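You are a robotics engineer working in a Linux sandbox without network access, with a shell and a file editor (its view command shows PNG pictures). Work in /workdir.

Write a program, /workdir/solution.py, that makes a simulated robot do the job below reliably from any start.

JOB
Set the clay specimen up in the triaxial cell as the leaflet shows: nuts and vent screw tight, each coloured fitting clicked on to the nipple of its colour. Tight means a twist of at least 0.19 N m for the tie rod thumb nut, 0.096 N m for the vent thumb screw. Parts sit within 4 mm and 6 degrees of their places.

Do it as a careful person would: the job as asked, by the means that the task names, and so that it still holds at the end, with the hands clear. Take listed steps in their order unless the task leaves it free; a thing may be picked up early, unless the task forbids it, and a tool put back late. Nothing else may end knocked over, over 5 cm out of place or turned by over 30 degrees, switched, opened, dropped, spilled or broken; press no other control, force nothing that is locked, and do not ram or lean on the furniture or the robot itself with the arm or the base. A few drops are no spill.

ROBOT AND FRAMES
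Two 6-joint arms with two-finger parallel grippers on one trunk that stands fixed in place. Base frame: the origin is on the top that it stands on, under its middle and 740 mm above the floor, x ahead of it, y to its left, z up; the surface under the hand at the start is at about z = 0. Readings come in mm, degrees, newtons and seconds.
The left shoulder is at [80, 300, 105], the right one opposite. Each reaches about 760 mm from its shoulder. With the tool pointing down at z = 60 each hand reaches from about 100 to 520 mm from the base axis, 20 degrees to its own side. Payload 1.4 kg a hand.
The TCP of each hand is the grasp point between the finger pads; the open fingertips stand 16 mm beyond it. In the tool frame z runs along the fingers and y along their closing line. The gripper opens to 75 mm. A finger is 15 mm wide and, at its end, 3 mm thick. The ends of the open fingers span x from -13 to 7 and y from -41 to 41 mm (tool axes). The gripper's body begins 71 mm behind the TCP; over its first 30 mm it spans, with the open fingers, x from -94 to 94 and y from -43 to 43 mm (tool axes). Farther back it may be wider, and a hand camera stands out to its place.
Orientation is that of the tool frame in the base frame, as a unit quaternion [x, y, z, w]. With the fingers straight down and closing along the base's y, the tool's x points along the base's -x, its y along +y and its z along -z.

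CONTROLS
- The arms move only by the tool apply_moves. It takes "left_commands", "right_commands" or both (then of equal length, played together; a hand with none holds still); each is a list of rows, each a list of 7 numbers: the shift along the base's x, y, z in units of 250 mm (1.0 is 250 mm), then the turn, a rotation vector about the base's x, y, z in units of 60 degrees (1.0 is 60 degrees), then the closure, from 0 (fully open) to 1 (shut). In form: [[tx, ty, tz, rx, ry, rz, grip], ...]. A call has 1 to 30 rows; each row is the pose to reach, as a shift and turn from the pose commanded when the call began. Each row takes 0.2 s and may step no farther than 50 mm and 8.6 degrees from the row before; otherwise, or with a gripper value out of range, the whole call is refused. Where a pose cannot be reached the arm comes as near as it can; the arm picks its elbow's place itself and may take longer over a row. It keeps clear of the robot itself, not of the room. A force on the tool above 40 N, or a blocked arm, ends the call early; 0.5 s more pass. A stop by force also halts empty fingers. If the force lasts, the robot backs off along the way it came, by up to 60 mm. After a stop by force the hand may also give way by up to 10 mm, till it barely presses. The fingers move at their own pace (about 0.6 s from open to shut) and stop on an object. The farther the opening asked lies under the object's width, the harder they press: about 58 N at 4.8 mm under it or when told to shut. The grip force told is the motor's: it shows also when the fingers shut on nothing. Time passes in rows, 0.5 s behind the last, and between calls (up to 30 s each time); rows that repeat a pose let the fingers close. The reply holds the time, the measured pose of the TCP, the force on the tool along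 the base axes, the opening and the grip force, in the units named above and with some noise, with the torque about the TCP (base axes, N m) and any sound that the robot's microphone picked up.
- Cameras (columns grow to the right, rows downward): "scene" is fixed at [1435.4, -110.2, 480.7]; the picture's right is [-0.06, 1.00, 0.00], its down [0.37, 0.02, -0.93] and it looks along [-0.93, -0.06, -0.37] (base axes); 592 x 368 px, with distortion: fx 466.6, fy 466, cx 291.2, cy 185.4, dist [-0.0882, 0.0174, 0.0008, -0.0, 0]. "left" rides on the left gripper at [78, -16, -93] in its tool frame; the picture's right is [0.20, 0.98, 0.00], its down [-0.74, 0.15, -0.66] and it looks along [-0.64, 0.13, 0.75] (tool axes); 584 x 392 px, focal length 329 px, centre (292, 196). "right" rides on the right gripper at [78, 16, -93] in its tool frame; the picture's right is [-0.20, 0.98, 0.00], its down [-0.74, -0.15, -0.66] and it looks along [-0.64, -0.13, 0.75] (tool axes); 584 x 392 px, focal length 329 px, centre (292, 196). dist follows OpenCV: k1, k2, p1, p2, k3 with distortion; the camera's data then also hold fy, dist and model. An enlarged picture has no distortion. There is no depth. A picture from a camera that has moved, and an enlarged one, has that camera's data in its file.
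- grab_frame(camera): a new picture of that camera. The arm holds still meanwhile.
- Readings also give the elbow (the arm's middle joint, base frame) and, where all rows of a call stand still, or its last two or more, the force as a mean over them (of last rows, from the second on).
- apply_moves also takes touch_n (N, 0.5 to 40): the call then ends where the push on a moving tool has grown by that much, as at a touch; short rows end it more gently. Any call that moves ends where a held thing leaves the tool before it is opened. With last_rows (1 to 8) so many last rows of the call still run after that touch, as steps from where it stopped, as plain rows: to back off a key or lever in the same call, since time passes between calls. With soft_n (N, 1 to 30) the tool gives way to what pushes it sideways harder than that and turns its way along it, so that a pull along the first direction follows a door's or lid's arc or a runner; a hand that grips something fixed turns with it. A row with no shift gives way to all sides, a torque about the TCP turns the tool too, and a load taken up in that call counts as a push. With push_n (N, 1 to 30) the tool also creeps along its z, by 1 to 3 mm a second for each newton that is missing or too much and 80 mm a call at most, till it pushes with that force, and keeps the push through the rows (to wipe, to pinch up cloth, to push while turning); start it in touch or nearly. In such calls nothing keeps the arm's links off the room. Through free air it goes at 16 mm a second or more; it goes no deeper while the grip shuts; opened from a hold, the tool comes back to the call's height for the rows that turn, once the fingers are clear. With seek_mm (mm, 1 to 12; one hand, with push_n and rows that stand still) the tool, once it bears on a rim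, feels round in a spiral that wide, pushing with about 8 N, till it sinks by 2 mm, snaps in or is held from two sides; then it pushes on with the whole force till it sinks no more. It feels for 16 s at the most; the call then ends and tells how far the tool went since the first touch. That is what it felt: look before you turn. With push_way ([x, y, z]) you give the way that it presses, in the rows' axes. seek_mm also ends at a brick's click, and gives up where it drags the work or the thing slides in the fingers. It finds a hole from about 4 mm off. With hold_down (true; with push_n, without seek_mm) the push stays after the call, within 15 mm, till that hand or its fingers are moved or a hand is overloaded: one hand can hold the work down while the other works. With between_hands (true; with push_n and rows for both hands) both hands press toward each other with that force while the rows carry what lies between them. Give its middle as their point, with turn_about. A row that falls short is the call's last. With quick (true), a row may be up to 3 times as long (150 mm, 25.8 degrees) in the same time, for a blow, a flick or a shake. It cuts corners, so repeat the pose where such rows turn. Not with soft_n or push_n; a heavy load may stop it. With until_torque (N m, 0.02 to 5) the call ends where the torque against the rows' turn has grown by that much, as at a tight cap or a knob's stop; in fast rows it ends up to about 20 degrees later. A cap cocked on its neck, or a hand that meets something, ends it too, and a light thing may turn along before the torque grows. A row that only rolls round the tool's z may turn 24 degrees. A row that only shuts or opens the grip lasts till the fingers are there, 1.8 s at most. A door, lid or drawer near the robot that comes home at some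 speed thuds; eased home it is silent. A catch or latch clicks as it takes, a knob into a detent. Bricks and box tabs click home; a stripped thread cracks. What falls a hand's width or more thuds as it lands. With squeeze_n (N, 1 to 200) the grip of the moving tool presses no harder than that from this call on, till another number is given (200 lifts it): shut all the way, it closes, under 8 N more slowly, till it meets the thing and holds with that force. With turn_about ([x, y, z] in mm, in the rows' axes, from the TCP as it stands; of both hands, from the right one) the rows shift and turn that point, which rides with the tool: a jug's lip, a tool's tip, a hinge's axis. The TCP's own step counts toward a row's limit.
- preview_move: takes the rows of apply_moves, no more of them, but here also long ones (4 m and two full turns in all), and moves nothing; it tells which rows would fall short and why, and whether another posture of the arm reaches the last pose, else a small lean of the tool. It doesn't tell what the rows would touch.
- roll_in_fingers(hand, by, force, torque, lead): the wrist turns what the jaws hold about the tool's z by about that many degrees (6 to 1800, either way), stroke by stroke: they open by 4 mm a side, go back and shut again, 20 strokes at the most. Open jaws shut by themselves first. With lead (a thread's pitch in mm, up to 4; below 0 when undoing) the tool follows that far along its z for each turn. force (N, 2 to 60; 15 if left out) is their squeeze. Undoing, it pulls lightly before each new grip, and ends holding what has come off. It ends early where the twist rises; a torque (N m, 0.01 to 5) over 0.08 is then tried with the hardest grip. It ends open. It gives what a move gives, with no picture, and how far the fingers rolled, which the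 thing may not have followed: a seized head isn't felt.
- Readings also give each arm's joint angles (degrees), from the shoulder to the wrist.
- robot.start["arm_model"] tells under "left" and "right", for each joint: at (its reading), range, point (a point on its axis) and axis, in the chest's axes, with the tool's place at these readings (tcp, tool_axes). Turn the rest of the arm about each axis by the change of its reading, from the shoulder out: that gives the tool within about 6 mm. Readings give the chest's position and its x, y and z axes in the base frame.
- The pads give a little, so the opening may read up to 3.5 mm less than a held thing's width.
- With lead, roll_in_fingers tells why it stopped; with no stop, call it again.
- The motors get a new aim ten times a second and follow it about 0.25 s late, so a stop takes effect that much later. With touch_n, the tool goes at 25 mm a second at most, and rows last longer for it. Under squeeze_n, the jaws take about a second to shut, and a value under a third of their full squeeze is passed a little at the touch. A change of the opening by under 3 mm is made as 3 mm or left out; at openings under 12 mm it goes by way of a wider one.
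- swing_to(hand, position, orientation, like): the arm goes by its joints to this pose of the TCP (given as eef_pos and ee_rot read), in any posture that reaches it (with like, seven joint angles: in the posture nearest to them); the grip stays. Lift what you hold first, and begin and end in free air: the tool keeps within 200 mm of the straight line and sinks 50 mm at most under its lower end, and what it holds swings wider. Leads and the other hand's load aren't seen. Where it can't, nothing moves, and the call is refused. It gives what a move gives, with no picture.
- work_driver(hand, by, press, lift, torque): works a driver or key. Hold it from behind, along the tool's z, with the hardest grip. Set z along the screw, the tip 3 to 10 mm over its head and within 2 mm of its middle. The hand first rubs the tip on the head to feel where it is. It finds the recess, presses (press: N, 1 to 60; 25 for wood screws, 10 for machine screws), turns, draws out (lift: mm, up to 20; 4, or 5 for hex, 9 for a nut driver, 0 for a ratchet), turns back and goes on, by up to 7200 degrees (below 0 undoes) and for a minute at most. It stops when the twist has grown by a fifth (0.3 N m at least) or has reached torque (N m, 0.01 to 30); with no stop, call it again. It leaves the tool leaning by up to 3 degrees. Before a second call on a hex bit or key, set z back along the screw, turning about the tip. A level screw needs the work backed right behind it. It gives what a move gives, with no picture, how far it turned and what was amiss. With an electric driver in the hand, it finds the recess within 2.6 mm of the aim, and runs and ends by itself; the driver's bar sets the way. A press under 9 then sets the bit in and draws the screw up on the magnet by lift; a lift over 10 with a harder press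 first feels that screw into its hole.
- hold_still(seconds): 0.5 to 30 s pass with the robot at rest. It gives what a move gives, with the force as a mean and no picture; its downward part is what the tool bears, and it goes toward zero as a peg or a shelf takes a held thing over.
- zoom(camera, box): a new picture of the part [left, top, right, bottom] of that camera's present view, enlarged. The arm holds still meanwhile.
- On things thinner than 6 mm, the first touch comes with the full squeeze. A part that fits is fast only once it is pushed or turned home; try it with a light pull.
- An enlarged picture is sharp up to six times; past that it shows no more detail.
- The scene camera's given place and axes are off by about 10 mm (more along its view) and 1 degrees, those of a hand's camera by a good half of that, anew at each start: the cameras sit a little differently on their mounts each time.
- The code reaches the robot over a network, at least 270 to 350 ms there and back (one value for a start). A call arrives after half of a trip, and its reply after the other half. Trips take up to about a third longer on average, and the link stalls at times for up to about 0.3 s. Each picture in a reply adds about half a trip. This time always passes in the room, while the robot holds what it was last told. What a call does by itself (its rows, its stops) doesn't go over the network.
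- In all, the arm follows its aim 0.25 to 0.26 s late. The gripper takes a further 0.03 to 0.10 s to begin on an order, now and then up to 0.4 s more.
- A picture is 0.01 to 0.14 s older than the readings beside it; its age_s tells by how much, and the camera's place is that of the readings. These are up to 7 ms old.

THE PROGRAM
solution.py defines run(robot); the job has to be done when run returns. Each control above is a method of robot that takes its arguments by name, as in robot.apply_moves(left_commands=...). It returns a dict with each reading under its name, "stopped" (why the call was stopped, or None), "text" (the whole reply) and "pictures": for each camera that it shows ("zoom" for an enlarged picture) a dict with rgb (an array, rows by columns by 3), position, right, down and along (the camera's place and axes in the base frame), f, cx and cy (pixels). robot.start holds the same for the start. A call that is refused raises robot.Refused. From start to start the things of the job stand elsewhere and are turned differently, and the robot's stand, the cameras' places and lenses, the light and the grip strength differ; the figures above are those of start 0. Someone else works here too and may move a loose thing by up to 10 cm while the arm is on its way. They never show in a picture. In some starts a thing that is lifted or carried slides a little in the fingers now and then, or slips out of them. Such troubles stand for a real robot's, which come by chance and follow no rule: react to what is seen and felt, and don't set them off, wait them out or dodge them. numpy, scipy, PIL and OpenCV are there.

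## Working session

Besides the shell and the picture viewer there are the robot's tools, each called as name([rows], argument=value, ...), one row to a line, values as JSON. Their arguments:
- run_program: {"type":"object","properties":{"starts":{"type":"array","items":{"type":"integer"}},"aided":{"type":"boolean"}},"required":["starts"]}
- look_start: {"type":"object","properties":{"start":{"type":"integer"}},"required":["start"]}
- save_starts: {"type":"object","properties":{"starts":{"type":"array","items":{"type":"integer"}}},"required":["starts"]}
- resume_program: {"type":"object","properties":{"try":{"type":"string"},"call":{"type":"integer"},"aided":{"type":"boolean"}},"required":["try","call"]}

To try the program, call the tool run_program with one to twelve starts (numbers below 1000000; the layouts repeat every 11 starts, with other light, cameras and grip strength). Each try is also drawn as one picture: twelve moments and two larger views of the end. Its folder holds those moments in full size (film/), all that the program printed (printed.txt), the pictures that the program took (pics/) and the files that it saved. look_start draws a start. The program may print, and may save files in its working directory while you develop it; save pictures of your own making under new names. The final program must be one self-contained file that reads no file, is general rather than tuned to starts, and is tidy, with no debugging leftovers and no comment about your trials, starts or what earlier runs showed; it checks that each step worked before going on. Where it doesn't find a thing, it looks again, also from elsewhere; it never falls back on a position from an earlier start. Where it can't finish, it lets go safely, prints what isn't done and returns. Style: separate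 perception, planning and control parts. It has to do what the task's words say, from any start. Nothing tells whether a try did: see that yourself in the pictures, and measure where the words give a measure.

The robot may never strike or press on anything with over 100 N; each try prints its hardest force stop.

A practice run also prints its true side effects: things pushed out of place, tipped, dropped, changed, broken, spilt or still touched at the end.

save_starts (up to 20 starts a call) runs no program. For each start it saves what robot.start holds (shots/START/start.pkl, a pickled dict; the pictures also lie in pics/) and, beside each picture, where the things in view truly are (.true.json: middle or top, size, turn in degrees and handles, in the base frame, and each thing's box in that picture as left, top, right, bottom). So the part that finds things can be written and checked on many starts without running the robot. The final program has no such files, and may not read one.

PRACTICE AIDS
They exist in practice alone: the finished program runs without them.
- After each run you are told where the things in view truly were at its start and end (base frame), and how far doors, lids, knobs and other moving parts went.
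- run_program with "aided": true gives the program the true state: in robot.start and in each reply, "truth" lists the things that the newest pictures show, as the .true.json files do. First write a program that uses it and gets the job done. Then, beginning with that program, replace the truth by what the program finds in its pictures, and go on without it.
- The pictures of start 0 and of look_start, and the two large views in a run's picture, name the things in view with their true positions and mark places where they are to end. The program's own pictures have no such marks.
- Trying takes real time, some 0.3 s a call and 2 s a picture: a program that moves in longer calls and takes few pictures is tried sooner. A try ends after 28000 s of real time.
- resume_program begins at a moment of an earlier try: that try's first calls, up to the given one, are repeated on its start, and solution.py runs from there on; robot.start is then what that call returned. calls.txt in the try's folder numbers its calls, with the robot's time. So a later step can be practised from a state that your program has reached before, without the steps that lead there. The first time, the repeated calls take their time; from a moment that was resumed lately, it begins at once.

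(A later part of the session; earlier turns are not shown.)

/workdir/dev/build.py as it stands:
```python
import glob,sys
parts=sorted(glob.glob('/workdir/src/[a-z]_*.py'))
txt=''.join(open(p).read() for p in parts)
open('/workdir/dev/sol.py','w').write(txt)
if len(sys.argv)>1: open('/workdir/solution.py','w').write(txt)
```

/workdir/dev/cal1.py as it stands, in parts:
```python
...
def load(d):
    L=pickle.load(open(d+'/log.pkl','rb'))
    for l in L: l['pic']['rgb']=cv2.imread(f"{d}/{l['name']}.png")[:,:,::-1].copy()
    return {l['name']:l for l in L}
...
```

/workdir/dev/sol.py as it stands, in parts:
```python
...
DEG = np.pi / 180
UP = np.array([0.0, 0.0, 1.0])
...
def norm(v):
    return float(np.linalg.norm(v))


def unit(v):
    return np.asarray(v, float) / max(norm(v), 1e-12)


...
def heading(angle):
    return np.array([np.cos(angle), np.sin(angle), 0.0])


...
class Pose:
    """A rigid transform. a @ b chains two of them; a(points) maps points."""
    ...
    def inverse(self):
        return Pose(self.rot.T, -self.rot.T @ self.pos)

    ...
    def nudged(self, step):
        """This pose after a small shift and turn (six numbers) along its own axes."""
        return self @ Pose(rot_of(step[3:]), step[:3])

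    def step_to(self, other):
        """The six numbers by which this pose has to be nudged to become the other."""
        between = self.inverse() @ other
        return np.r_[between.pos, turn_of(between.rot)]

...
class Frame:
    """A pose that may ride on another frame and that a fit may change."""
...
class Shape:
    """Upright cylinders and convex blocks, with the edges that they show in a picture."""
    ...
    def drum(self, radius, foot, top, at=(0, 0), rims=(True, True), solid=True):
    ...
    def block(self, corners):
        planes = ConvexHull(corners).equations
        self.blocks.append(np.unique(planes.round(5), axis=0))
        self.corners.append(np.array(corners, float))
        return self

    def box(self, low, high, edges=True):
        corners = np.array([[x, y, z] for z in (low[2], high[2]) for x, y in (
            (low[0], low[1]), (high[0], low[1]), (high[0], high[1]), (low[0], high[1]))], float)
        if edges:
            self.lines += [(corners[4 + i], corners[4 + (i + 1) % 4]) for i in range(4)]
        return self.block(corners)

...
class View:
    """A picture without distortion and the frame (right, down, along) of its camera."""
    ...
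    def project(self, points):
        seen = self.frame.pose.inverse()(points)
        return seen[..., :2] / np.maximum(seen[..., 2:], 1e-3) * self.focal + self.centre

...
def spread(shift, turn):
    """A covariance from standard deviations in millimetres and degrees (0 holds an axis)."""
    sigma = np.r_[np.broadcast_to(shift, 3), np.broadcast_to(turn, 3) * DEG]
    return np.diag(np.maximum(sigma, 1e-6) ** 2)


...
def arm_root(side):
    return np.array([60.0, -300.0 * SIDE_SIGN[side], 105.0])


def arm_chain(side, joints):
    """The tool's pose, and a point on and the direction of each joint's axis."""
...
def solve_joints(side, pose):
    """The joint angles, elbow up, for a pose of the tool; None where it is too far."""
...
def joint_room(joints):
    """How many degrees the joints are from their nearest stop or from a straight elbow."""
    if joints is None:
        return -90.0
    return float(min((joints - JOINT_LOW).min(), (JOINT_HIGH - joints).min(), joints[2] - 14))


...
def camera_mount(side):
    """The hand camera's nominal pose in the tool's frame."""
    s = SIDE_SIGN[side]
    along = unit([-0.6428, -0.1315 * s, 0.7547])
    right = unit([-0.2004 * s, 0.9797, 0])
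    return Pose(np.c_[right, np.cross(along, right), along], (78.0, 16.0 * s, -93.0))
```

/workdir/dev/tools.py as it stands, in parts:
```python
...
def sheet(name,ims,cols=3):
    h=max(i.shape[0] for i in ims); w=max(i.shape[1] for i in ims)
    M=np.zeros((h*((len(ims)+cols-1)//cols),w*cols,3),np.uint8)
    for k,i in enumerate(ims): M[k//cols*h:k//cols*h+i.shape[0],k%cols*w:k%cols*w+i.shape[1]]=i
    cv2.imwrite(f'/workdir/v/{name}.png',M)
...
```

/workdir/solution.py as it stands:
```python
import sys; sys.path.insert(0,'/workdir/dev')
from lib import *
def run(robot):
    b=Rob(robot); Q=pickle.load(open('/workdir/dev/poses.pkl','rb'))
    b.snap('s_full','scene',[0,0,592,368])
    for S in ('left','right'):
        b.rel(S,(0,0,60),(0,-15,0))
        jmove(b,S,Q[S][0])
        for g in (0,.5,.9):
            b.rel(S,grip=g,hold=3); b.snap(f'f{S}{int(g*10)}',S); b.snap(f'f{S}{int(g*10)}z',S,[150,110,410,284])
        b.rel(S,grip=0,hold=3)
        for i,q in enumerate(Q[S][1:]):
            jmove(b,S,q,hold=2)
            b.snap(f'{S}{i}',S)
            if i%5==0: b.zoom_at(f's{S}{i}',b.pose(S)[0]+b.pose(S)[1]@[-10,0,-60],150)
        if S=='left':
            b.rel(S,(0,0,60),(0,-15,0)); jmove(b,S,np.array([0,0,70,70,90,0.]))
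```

View /workdir/v/a.png

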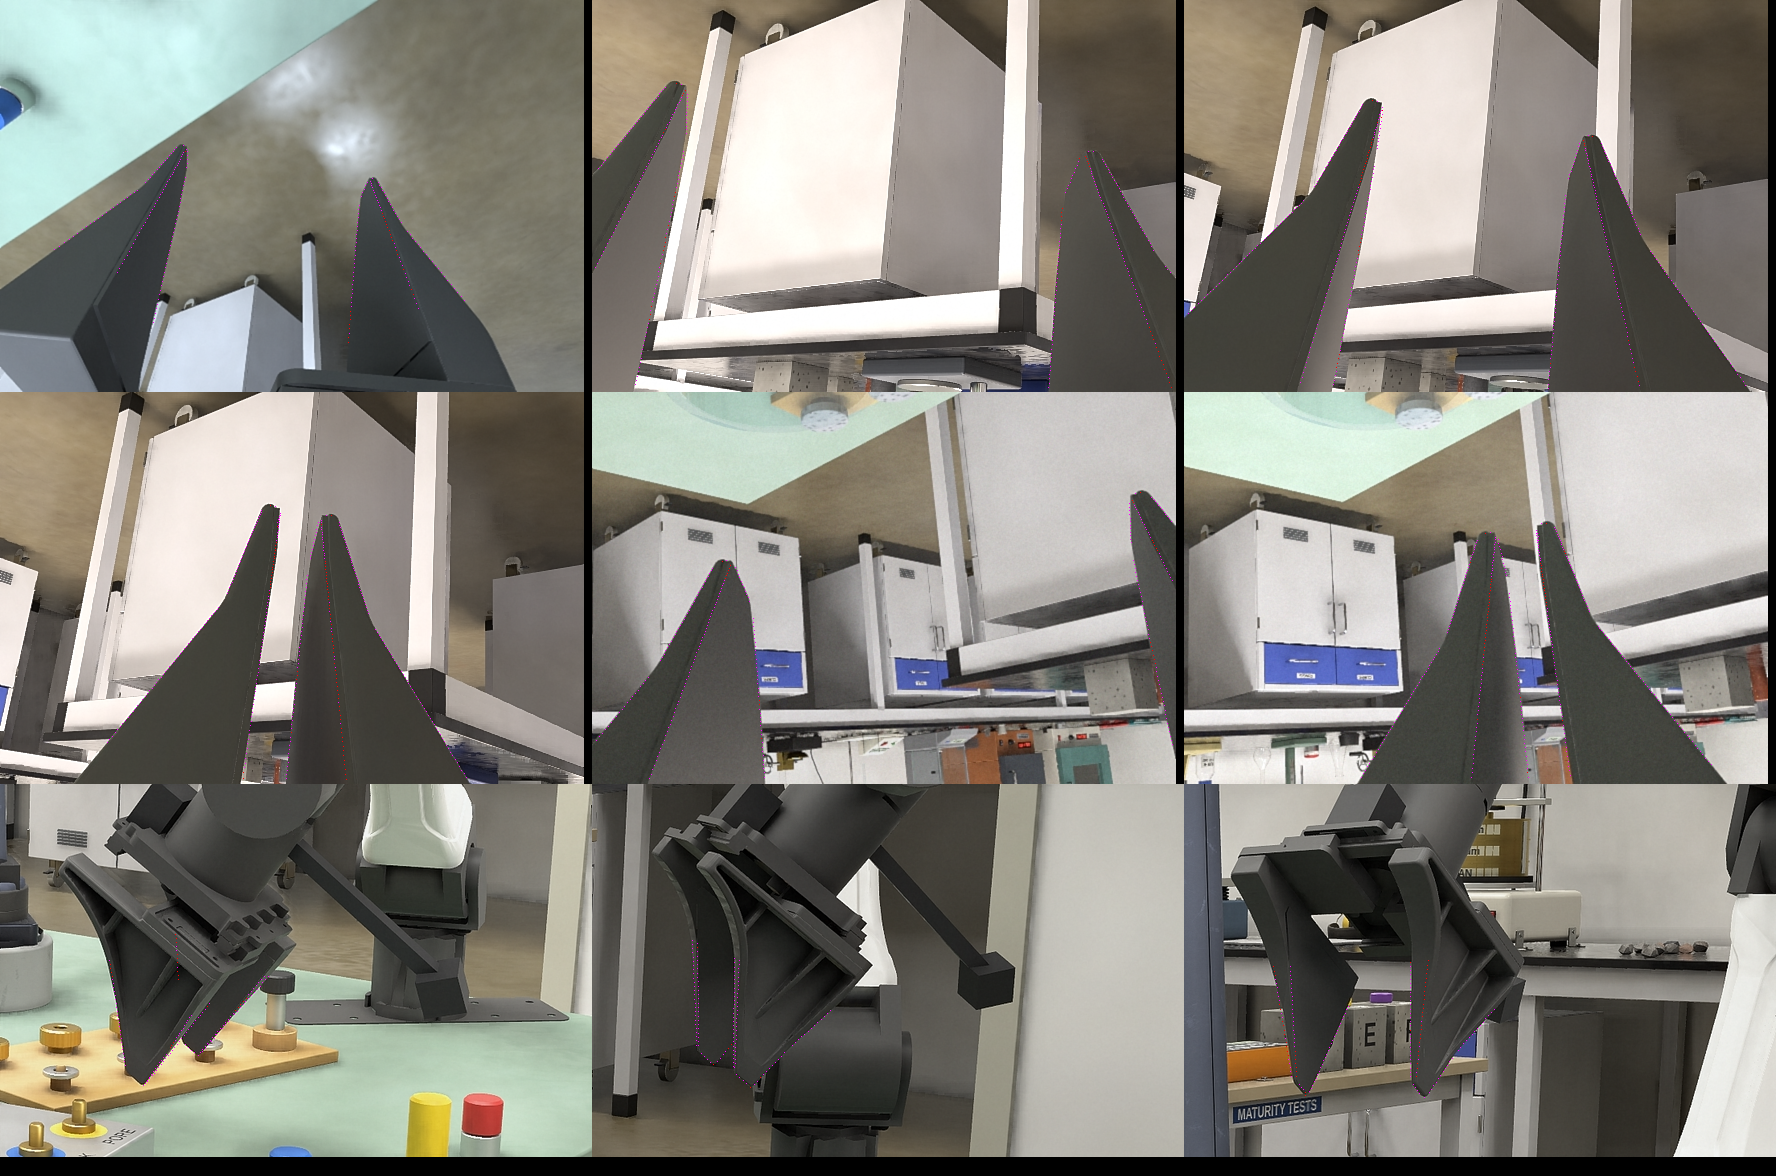

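```bash
cd /workdir
cd src; cat > f_hand.py <<'E'


def finger_shape(sign):
    """One finger in the tool's axes, with its pad at y = 0."""
    named = dict(tip=(6.2, -0.36, 15.4), heel=(-6.1, -0.24, 14.7), tip_back=(6.2, 2.82, 15.4),
                 heel_back=(-6.1, 2.82, 14.7), front=(6.7, 2.73, -46.8), rear=(-47.2, 1.6, -31.8),
                 rear_back=(-47.7, 12.8, -31.8), bend=(6.1, 7.7, -11.6), rib=(6.1, 20.4, -41.8))
    at = {name: np.multiply(point, (1, sign, 1)) for name, point in named.items()}
    root = np.multiply([(7, 3, -62), (7, 26, -62), (7, 26, -50), (-60, 26, -50), (-60, 3, -62), (-60, 26, -62)],
                       (1, sign, 1))
    shape = Shape().block([point for name, point in at.items() if name != 'rib'])
    shape.block([at['bend'], at['front'], at['rear'], at['rear_back'], *root])
    for a, b in (('tip', 'front'), ('heel', 'rear'), ('tip', 'heel'), ('tip_back', 'bend'),
                 ('bend', 'rib'), ('tip', 'tip_back')):
        trim = unit(at[b] - at[a]) * (1.5 if norm(at[b] - at[a]) > 8 else 0.7)
        shape.lines.append((at[a] + trim, at[b] - trim))
    tail = [(x, y * sign, z) for x, z in ((-48, -32), (-60, -62), (-93, -53), (-93, -62)) for y in (8, 25)]
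    return shape.block(tail)


def palm_shape(side):
    """The gripper's rails and motor and the camera on its stalk, in the tool's axes."""
    shape = Shape().box((-88, -44, -86), (0, 44, -58), edges=False)
    shape.box((-98, -17, -114), (-70, 17, -86), edges=False).drum(30, -195, -86, (-44, 0))
    cube = camera_mount(side)([(x, y, z) for x in (-13, 13) for y in (-11, 11) for z in (-26, -2)])
    stalk = [np.add(end, (0, y, z)) for end in (cube.mean(axis=0), (-44, 0, -116)) for y in (-4, 4) for z in (-4, 4)]
    return shape.block(cube).block(stalk)


def skin(shape, step):
    """Points about `step` apart along the ridges of a shape's blocks and round its drums."""
    points = []
    for corners in shape.corners:
        pairs = {tuple(sorted(face[[i, i - 1]])) for face in ConvexHull(corners).simplices for i in range(3)}
        points += [np.linspace(corners[a], corners[b], 2 + int(norm(corners[a] - corners[b]) / step))
                   for a, b in pairs]
    for x, y, radius, foot, top in shape.walls:
        angles = np.linspace(0, 2 * np.pi, 6 + int(2 * np.pi * radius / step), endpoint=False)
        points += [[radius * heading(a) + (x, y, z) for a in angles]
                   for z in np.linspace(foot, top, 2 + int((top - foot) / step))]
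    points = np.vstack(points)
    return points[np.unique((points / (0.6 * step)).round(), axis=0, return_index=True)[1]]


class ArmModel:
    """Where the tool truly is for given joint readings, learnt from the hand camera's pictures.

    The unknowns come in sixes: the tool's seat on the wrist, the arm's seat on the table,
    the joints' zeros, their give under the arm's weight and their play.
    """
    MEAN = np.r_[np.zeros(18), 0, 0.05, 0.13, 0.27, 0.8, 0.3, 0.13, 0.01, 0.01, 0.02, 0.03, 0.02]
    SIGMA = np.r_[0.8, 0.8, 0.8, 0.5, 0.5, 0.5, 14, 14, 5, 0.8, 0.8, 0.5, 1.5, 1.0, 1.5, 4.0, 2.5, 3.0,
                  1e-3, 0.03, 0.08, 0.12, 0.6, 0.3, 0.05, 0.02, 0.02, 0.03, 0.03, 0.03]
    UNITS = np.array([1, 1, 1, DEG, DEG, DEG])
    SCATTER = spread(0.35, 0.08)

    def __init__(self, side):
        self.side = side
        self.values = self.MEAN.copy()
        self.covariance = np.diag(self.SIGMA ** 2)
        self.samples = []

    def torques(self, joints, load=0.0):
        tool, points, axes = arm_chain(self.side, joints)
        masses = np.array([0, 1.2, 0.9, 0.45, 0.4, 0.6, load])
        middles = np.vstack([points[0], (points[1:4] + points[2:5]) / 2,
                             tool([(-44, 0, -160), (-44, 0, -85), (0, 0, 0)])])
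        return np.array([-9.81e-3 * np.cross(masses[j:] @ (middles[j:] - points[j]), UP) @ axes[j]
                         for j in range(6)])

    def seats(self):
        foot = Pose(None, arm_root(self.side) * (1, 1, 0))
        return (Pose().nudged(self.values[:6] * self.UNITS),
                foot.nudged(self.values[6:12] * self.UNITS) @ foot.inverse())

    def factors(self, joints, slack, load):
        return np.array([np.ones(6), self.torques(joints, load), -np.asarray(slack, float)])

    def true_joints(self, joints, factors):
        return joints + (factors * self.values[12:].reshape(3, 6)).sum(axis=0)

    def predict(self, joints, factors):
        """The tool's true pose and how it changes, along its own axes, with the unknowns."""
        tool_seat, arm_seat = self.seats()
        tool, points, axes = arm_chain(self.side, self.true_joints(joints, factors))
        tool = tool @ tool_seat

        def turning(about, directions):
            return DEG * np.c_[np.cross(directions, tool.pos - about) @ tool.rot, directions @ tool.rot].T

        by_joint = turning(points, axes)
        slopes = np.hstack([np.diag(self.UNITS), np.r_[tool.rot.T, np.zeros((3, 3))],
                            turning(arm_root(self.side) * (1, 1, 0), np.eye(3)),
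                            *(by_joint * factor for factor in factors)])
        return arm_seat @ tool, slopes

    def doubt(self, joints, factors):
        slopes = self.predict(joints, factors)[1]
        return slopes @ self.covariance @ slopes.T + self.SCATTER

    def learn(self, joints, factors, seen, information):
        """Adds a pose of the tool that a picture gave and estimates the unknowns again."""
        weight = np.linalg.solve(np.eye(6) + information @ self.SCATTER, information)
        self.samples.append((joints, factors, seen, weight))
        for _ in range(3):
            total, pull = np.diag(self.SIGMA ** -2.0), (self.MEAN - self.values) / self.SIGMA ** 2
            for i, (joints, factors, seen, weight) in enumerate(self.samples):
                pose, slopes = self.predict(joints, factors)
                miss = pose.step_to(seen)
                if len(self.samples) > 4:
                    weight = weight / (1 + miss @ weight @ miss / 25)
                total += slopes.T @ weight @ slopes
                pull += slopes.T @ weight @ miss
            self.covariance = np.linalg.inv(total)
            self.values += self.covariance @ pull

    def joints_for(self, pose, load=0.0):
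        """The readings at which the tool truly has this pose, and the room that the joints have."""
        tool_seat, arm_seat = self.seats()
        true = solve_joints(self.side, arm_seat.inverse() @ pose @ tool_seat.inverse())
        if true is None:
            return None, joint_room(None)
        joints = true - self.values[12:18] - self.values[18:24] * self.torques(true, load)
        return joints, min(joint_room(joints), joint_room(true))
E
cd ../dev; python3 build.py; export OMP_NUM_THREADS=1; cat > gv.py <<'E'
from tools import *
V=pickle.load(open('gripviews.pkl','rb')); ims=[]
for k in (0,1,2,3,10,12):
    rgb,f,c,R,p,HR,Hp=V[k]; v=View(dict(rgb=rgb,f=f,cx=c[0]+.5,cy=c[1]+.5),Frame(Pose(R,p))); H=Pose(HR,Hp)@Pose(None,(1.8,0,-3.2))
    side='left' if k<9 else 'right'
    pts=np.vstack([skin(finger_shape(1),6)+[0,37.5,0],skin(finger_shape(-1),6)-[0,37.5,0],skin(palm_shape(side),8)])
    im=np.clip(rgb[:,:,::-1]*1.6,0,255).astype(np.uint8).copy()
    for u in v.project(H(pts)): cv2.circle(im,tuple(u.round().astype(int).tolist()),1,(255,0,255),-1)
    ims.append(im)
print(len(pts)); sheet('a',ims)
E
python3 gv.py
```

```text
1455
```

View /workdir/v/a.png

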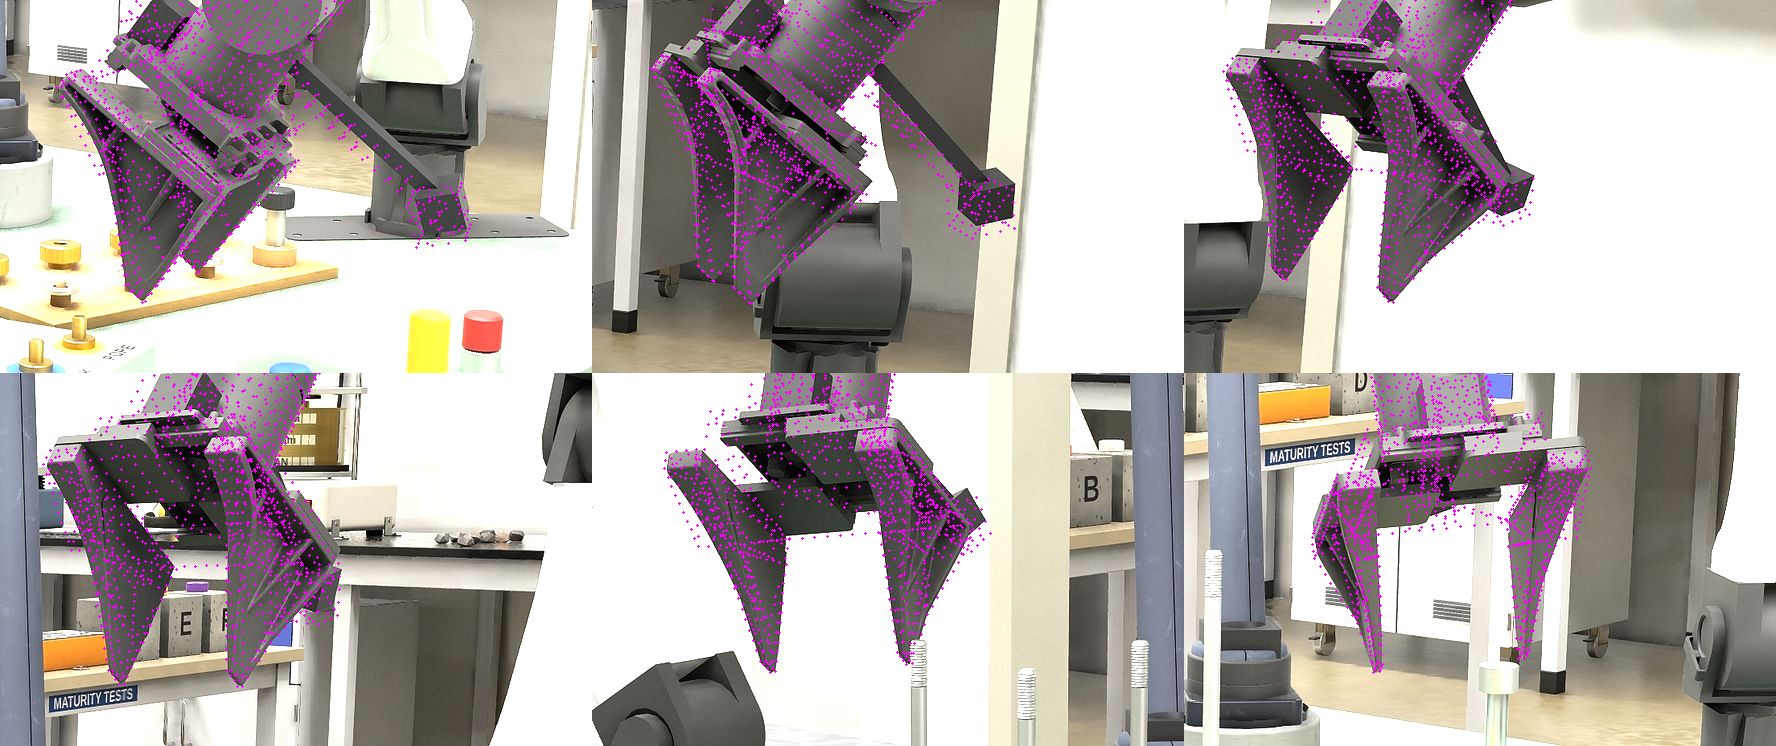

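```bash
cd /workdir; ls; ls src dev; wc -l src/* dev/*.py
```

```text
dev
pics
runs
shots
solution.py
src
start0
v
dev:
__pycache__
build.py
cal1.py
cal10.pkl
cal2.py
cal21.pkl
cal3.py
dims.pkl
dims.py
dims2.py
fing0.py
fing1.py
fing2.py
gen_poses.py
gripviews.pkl
gv.py
kin0.py
lib.py
mont.py
poses.pkl
show.py
sol.py
tools.py
world10.py

src:
a_geometry.py
b_parts.py
c_consts.py
d_fit.py
e_kin.py
f_hand.py
  238 src/a_geometry.py
   66 src/b_parts.py
    5 src/c_consts.py
  182 src/d_fit.py
   81 src/e_kin.py
  124 src/f_hand.py
    5 dev/build.py
   30 dev/cal1.py
   47 dev/cal2.py
   42 dev/cal3.py
   56 dev/dims.py
   56 dev/dims2.py
   10 dev/fing0.py
   53 dev/fing1.py
   16 dev/fing2.py
   30 dev/gen_poses.py
   10 dev/gv.py
   18 dev/kin0.py
   83 dev/lib.py
   14 dev/mont.py
   13 dev/show.py
  696 dev/sol.py
   42 dev/tools.py
   16 dev/world10.py
 1933 total
```

```bash
cd /workdir; cat src/a_geometry.py src/b_parts.py src/c_consts.py
```

```text
"""Sets a clay specimen up in a triaxial cell with a two-armed robot."""
import cv2
import numpy as np
from scipy.spatial import ConvexHull
from scipy.spatial.transform import Rotation

# =====================================================================================
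# Geometry (millimetres; angles in radians unless a name or comment says degrees)
# =====================================================================================
DEG = np.pi / 180
UP = np.array([0.0, 0.0, 1.0])


def rot_x(a):
    c, s = np.cos(a), np.sin(a)
    return np.array([[1, 0, 0], [0, c, -s], [0, s, c]])


def rot_y(a):
    c, s = np.cos(a), np.sin(a)
    return np.array([[c, 0, s], [0, 1, 0], [-s, 0, c]])


def rot_z(a):
    c, s = np.cos(a), np.sin(a)
    return np.array([[c, -s, 0], [s, c, 0], [0, 0, 1]])


def rot_of(vector):
    return cv2.Rodrigues(np.asarray(vector, float))[0]


def turn_of(rot):
    return Rotation.from_matrix(rot).as_rotvec()


def norm(v):
    return float(np.linalg.norm(v))


def unit(v):
    return np.asarray(v, float) / max(norm(v), 1e-12)


def wrap(angle, period=2 * np.pi):
    return (angle + period / 2) % period - period / 2


def heading(angle):
    return np.array([np.cos(angle), np.sin(angle), 0.0])


def bearing(v):
    return float(np.arctan2(v[1], v[0]))


def turn_between(a, b):
    """The shortest turn that takes direction a to direction b."""
    axis = np.cross(a, b)
    return unit(axis) * np.arctan2(norm(axis), np.dot(a, b))


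class Pose:
    """A rigid transform. a @ b chains two of them; a(points) maps points."""

    def __init__(self, rot=None, pos=(0, 0, 0)):
        self.rot = np.eye(3) if rot is None else np.array(rot, float)
        self.pos = np.array(pos, float)

    def __matmul__(self, other):
        return Pose(self.rot @ other.rot, self.rot @ other.pos + self.pos)

    def __call__(self, points):
        return np.asarray(points, float) @ self.rot.T + self.pos

    def inverse(self):
        return Pose(self.rot.T, -self.rot.T @ self.pos)

    def shifted(self, shift):
        return Pose(self.rot, self.pos + shift)

    def turned(self, turn, about):
        rot = rot_of(turn)
        return Pose(rot @ self.rot, rot @ (self.pos - about) + about)

    def nudged(self, step):
        """This pose after a small shift and turn (six numbers) along its own axes."""
        return self @ Pose(rot_of(step[3:]), step[:3])

    def step_to(self, other):
        """The six numbers by which this pose has to be nudged to become the other."""
        between = self.inverse() @ other
        return np.r_[between.pos, turn_of(between.rot)]

    def towards(self, other, share):
        return self.nudged(share * self.step_to(other))

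    @property
    def axis(self):
        return self.rot[:, 2]

    @property
    def yaw(self):
        return bearing(self.rot[:, 0])

    @property
    def lean(self):
        return float(np.arccos(np.clip(self.rot[2, 2], -1, 1)))


def upright(pos, yaw=0.0):
    return Pose(rot_z(yaw), pos)


class Frame:
    """A pose that may ride on another frame and that a fit may change."""

    def __init__(self, local, parent=None):
        self.local, self.parent = local, parent

    @property
    def pose(self):
        return self.local if self.parent is None else self.parent.pose @ self.local

    def chain(self):
        return [self] + (self.parent.chain() if self.parent else [])

    def attach(self, parent):
        """Makes the frame ride on another one from where it is now."""
        self.local = self.pose if parent is None else parent.pose.inverse() @ self.pose
        self.parent = parent


class Shape:
    """Upright cylinders and convex blocks, with the edges that they show in a picture."""

    def __init__(self):
        self.drums = []   # solid cylinders: x, y, radius, foot, top
        self.blocks = []  # convex solids: rows of plane equations
        self.rims = []    # level circles: x, y, radius, height
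        self.walls = []   # outlines of cylinders: x, y, radius, foot, top
        self.lines = []   # straight edges: both ends
        self.corners = []  # the blocks' corner points

    def drum(self, radius, foot, top, at=(0, 0), rims=(True, True), solid=True):
        self.walls.append((*at, radius, foot, top))
        if solid:
            self.drums.append((*at, radius, foot, top))
        for height, shown in zip((foot, top), rims):
            if shown:
                self.rim(radius, height, at)
        return self

    def rim(self, radius, height, at=(0, 0)):
        self.rims.append((*at, radius, height))
        return self

    def block(self, corners):
        planes = ConvexHull(corners).equations
        self.blocks.append(np.unique(planes.round(5), axis=0))
        self.corners.append(np.array(corners, float))
        return self

    def box(self, low, high, edges=True):
        corners = np.array([[x, y, z] for z in (low[2], high[2]) for x, y in (
            (low[0], low[1]), (high[0], low[1]), (high[0], high[1]), (low[0], high[1]))], float)
        if edges:
            self.lines += [(corners[4 + i], corners[4 + (i + 1) % 4]) for i in range(4)]
        return self.block(corners)

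    def edge_points(self, eye, focal, spacing):
        """Points about `spacing` pixels apart on the edges, with tangents and edge numbers."""
        points, tangents = [], []

        def count(length, middle, least, most):
            return int(np.clip(length * focal / max(norm(middle - eye), 20) / spacing, least, most))

        for x, y, radius, z in self.rims:
            n = count(2 * np.pi * radius, np.array([x, y, z]), 8, 120)
            angle = np.arange(n) * 2 * np.pi / n
            cos, sin = np.cos(angle), np.sin(angle)
            points.append(np.c_[x + radius * cos, y + radius * sin, np.full(n, z)])
            tangents.append(np.c_[-sin, cos, np.zeros(n)])
        lines = list(self.lines)
        for x, y, radius, foot, top in self.walls:
            way = eye - (x, y, eye[2])
            half = np.arccos(min(1.0, radius / max(norm(way), 1e-6)))
            for side in (-1, 1):
                at = radius * heading(bearing(way) + side * half) + (x, y, 0)
                lines.append((at + foot * UP, at + top * UP))
        for a, b in lines:
            n = count(norm(b - a), (a + b) / 2, 1, 80)
            points.append(a + np.outer((np.arange(n) + 0.5) / n, b - a))
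            tangents.append(np.tile(unit(b - a), (n, 1)))
        numbers = np.concatenate([np.full(len(p), i) for i, p in enumerate(points)])
        return np.vstack(points), np.vstack(tangents), numbers

    def hides(self, eye, points, grow):
        """Which points the solids, grown by `grow`, hide from the eye."""
        ray = points - eye
        ray[np.abs(ray) < 1e-9] = 1e-9
        hidden = np.zeros(len(points), bool)
        square = ray[:, 0] ** 2 + ray[:, 1] ** 2
        for x, y, radius, foot, top in self.drums:
            off = eye[:2] - (x, y)
            middle = -(ray[:, :2] @ off) / square
            room = middle ** 2 - (off @ off - (radius + grow) ** 2) / square
            half = np.sqrt(np.maximum(room, 0))
            a, b = (foot - grow - eye[2]) / ray[:, 2], (top + grow - eye[2]) / ray[:, 2]
            enter = np.maximum(np.maximum(middle - half, np.minimum(a, b)), 0)
            hidden |= enter < np.minimum(np.minimum(middle + half, np.maximum(a, b)), 1)
        for planes in self.blocks:
            slope = ray @ planes[:, :3].T
            slope[np.abs(slope) < 1e-9] = 1e-9
            cross = (grow - planes[:, :3] @ eye - planes[:, 3]) / slope
            enter = np.maximum(np.where(slope < 0, cross, 0).max(axis=1), 0)
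            hidden |= enter < np.minimum(np.where(slope > 0, cross, 1).min(axis=1), 1)
        return hidden

    def distance(self, points):
        """How far the points lie outside the solids (negative inside)."""
        nearest = np.full(len(points), 1e4)
        for x, y, radius, foot, top in self.drums:
            out = np.hypot(points[:, 0] - x, points[:, 1] - y) - radius
            off = np.maximum(foot - points[:, 2], points[:, 2] - top)
            gap = np.where((out > 0) & (off > 0), np.hypot(out, off), np.maximum(out, off))
            nearest = np.minimum(nearest, gap)
        for planes in self.blocks:
            nearest = np.minimum(nearest, (points @ planes[:, :3].T + planes[:, 3]).max(axis=1))
        return nearest


class Body(Frame):
    """A shape in a place."""

    def __init__(self, name, shape, local, parent=None):
        super().__init__(local, parent)
        self.name, self.shape = name, shape


# =====================================================================================
# The parts. Each has its origin at the middle of its foot and z along its axis.
# =====================================================================================
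PLATE_TOP, SPIGOT_TOP, PEDESTAL_TOP, ROD_TOP = 22.0, 29.0, 38.0, 198.0
RODS = [58.0 * heading(a * DEG)[:2] for a in (90, 210, 330)]
NIPPLES = {'yellow': (52.0, -102.0), 'blue': (0.0, -102.0), 'red': (-52.0, -102.0)}
NIPPLE_FOOT, NIPPLE_TOP = 26.5, 39.5
VENT_HOLE = (0.0, -33.0)
HEAD_THICK, BOSS_TOP = 13.0, 35.0
CHAMBER_HEIGHT, CHAMBER_WALL = 142.0, 42.0
FITTING_HEIGHT = {'yellow': 50.0, 'blue': 34.0, 'red': 34.0}


def base_shape():
    """The cell's base, with its origin under the pedestal and the nipples towards -y."""
    shape = Shape().box((-79.7, -135.0, 0), (79.7, 79.7, PLATE_TOP))
    for at in RODS:
        shape.drum(3.85, PLATE_TOP, ROD_TOP - 0.3, at, rims=(True, False))
    shape.drum(38.2, PLATE_TOP, SPIGOT_TOP - 2, rims=(True, False))
    shape.drum(18.8, SPIGOT_TOP, PEDESTAL_TOP - 0.3)
    for at in NIPPLES.values():
        shape.rim(15.1, PLATE_TOP, at).drum(8.9, PLATE_TOP, NIPPLE_FOOT - 0.2, at)
        shape.drum(3.8, NIPPLE_FOOT, NIPPLE_TOP - 1.2, at, rims=(False, True))
    return shape


def head_shape():
    shape = Shape().drum(69.8, 0.2, HEAD_THICK - 0.2).drum(14.9, HEAD_THICK, BOSS_TOP - 0.3)
    shape.rim(6.1, BOSS_TOP).rim(3.1, HEAD_THICK, VENT_HOLE)
    for at in RODS:
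        shape.rim(4.45, HEAD_THICK, at)
    return shape


def fitting_shape(colour):
    return Shape().drum(10.4, 0.2, 14.5).drum(10.3, 14.5, FITTING_HEIGHT[colour] - 1.2, rims=(False, True))


def chamber_shape():
    shape = Shape().drum(45.0, 0, CHAMBER_HEIGHT, solid=False)
    return shape.rim(39.0, 0).rim(39.0, CHAMBER_HEIGHT)


def tray_shape():
    """The board that carries the washers, nuts, ram and vent screw, with its origin amid the nuts."""
    shape = Shape().box((-88.0, -100.0, 0), (150.0, 30.0, 8.0))
    return shape.drum(16.0, 8, 38, (120, 0)).drum(14.0, 8, 19.7, (120, -70))


SHAPES = {
    'base': base_shape(),
    'head': head_shape(),
    'chamber': chamber_shape(),
    'disc': Shape().drum(18.9, 0.1, 7.9),
    'specimen': Shape().drum(18.9, 0.2, 75.8),
    'pad': Shape().drum(18.9, 0.2, 13.5).drum(10.7, 13.5, 15.8, rims=(False, True)),
    'washer': Shape().drum(10.8, 0.1, 2.9).rim(4.7, 3.0),
    'nut': Shape().drum(13.15, 6.1, 15.5).rim(4.4, 16.0),
    'ram': Shape().drum(6.0, 0, 76.0, rims=(False, False)).drum(11.0, 76.0, 89.8),
    'vent screw': Shape().drum(6.0, 8.0, 34.0, rims=(False, False)).drum(10.85, 34.0, 44.8),
    'rest': Shape().box((-100, -30, 0), (100, 30, 8)),
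    'tray': tray_shape(),
    **{colour: fitting_shape(colour) for colour in NIPPLES},
}

PIXEL_OFFSET = 0.5
EDGE_ERROR = 0.12
PIXEL_NOISE = 0.4
PIXEL_BIAS = 0.2
```

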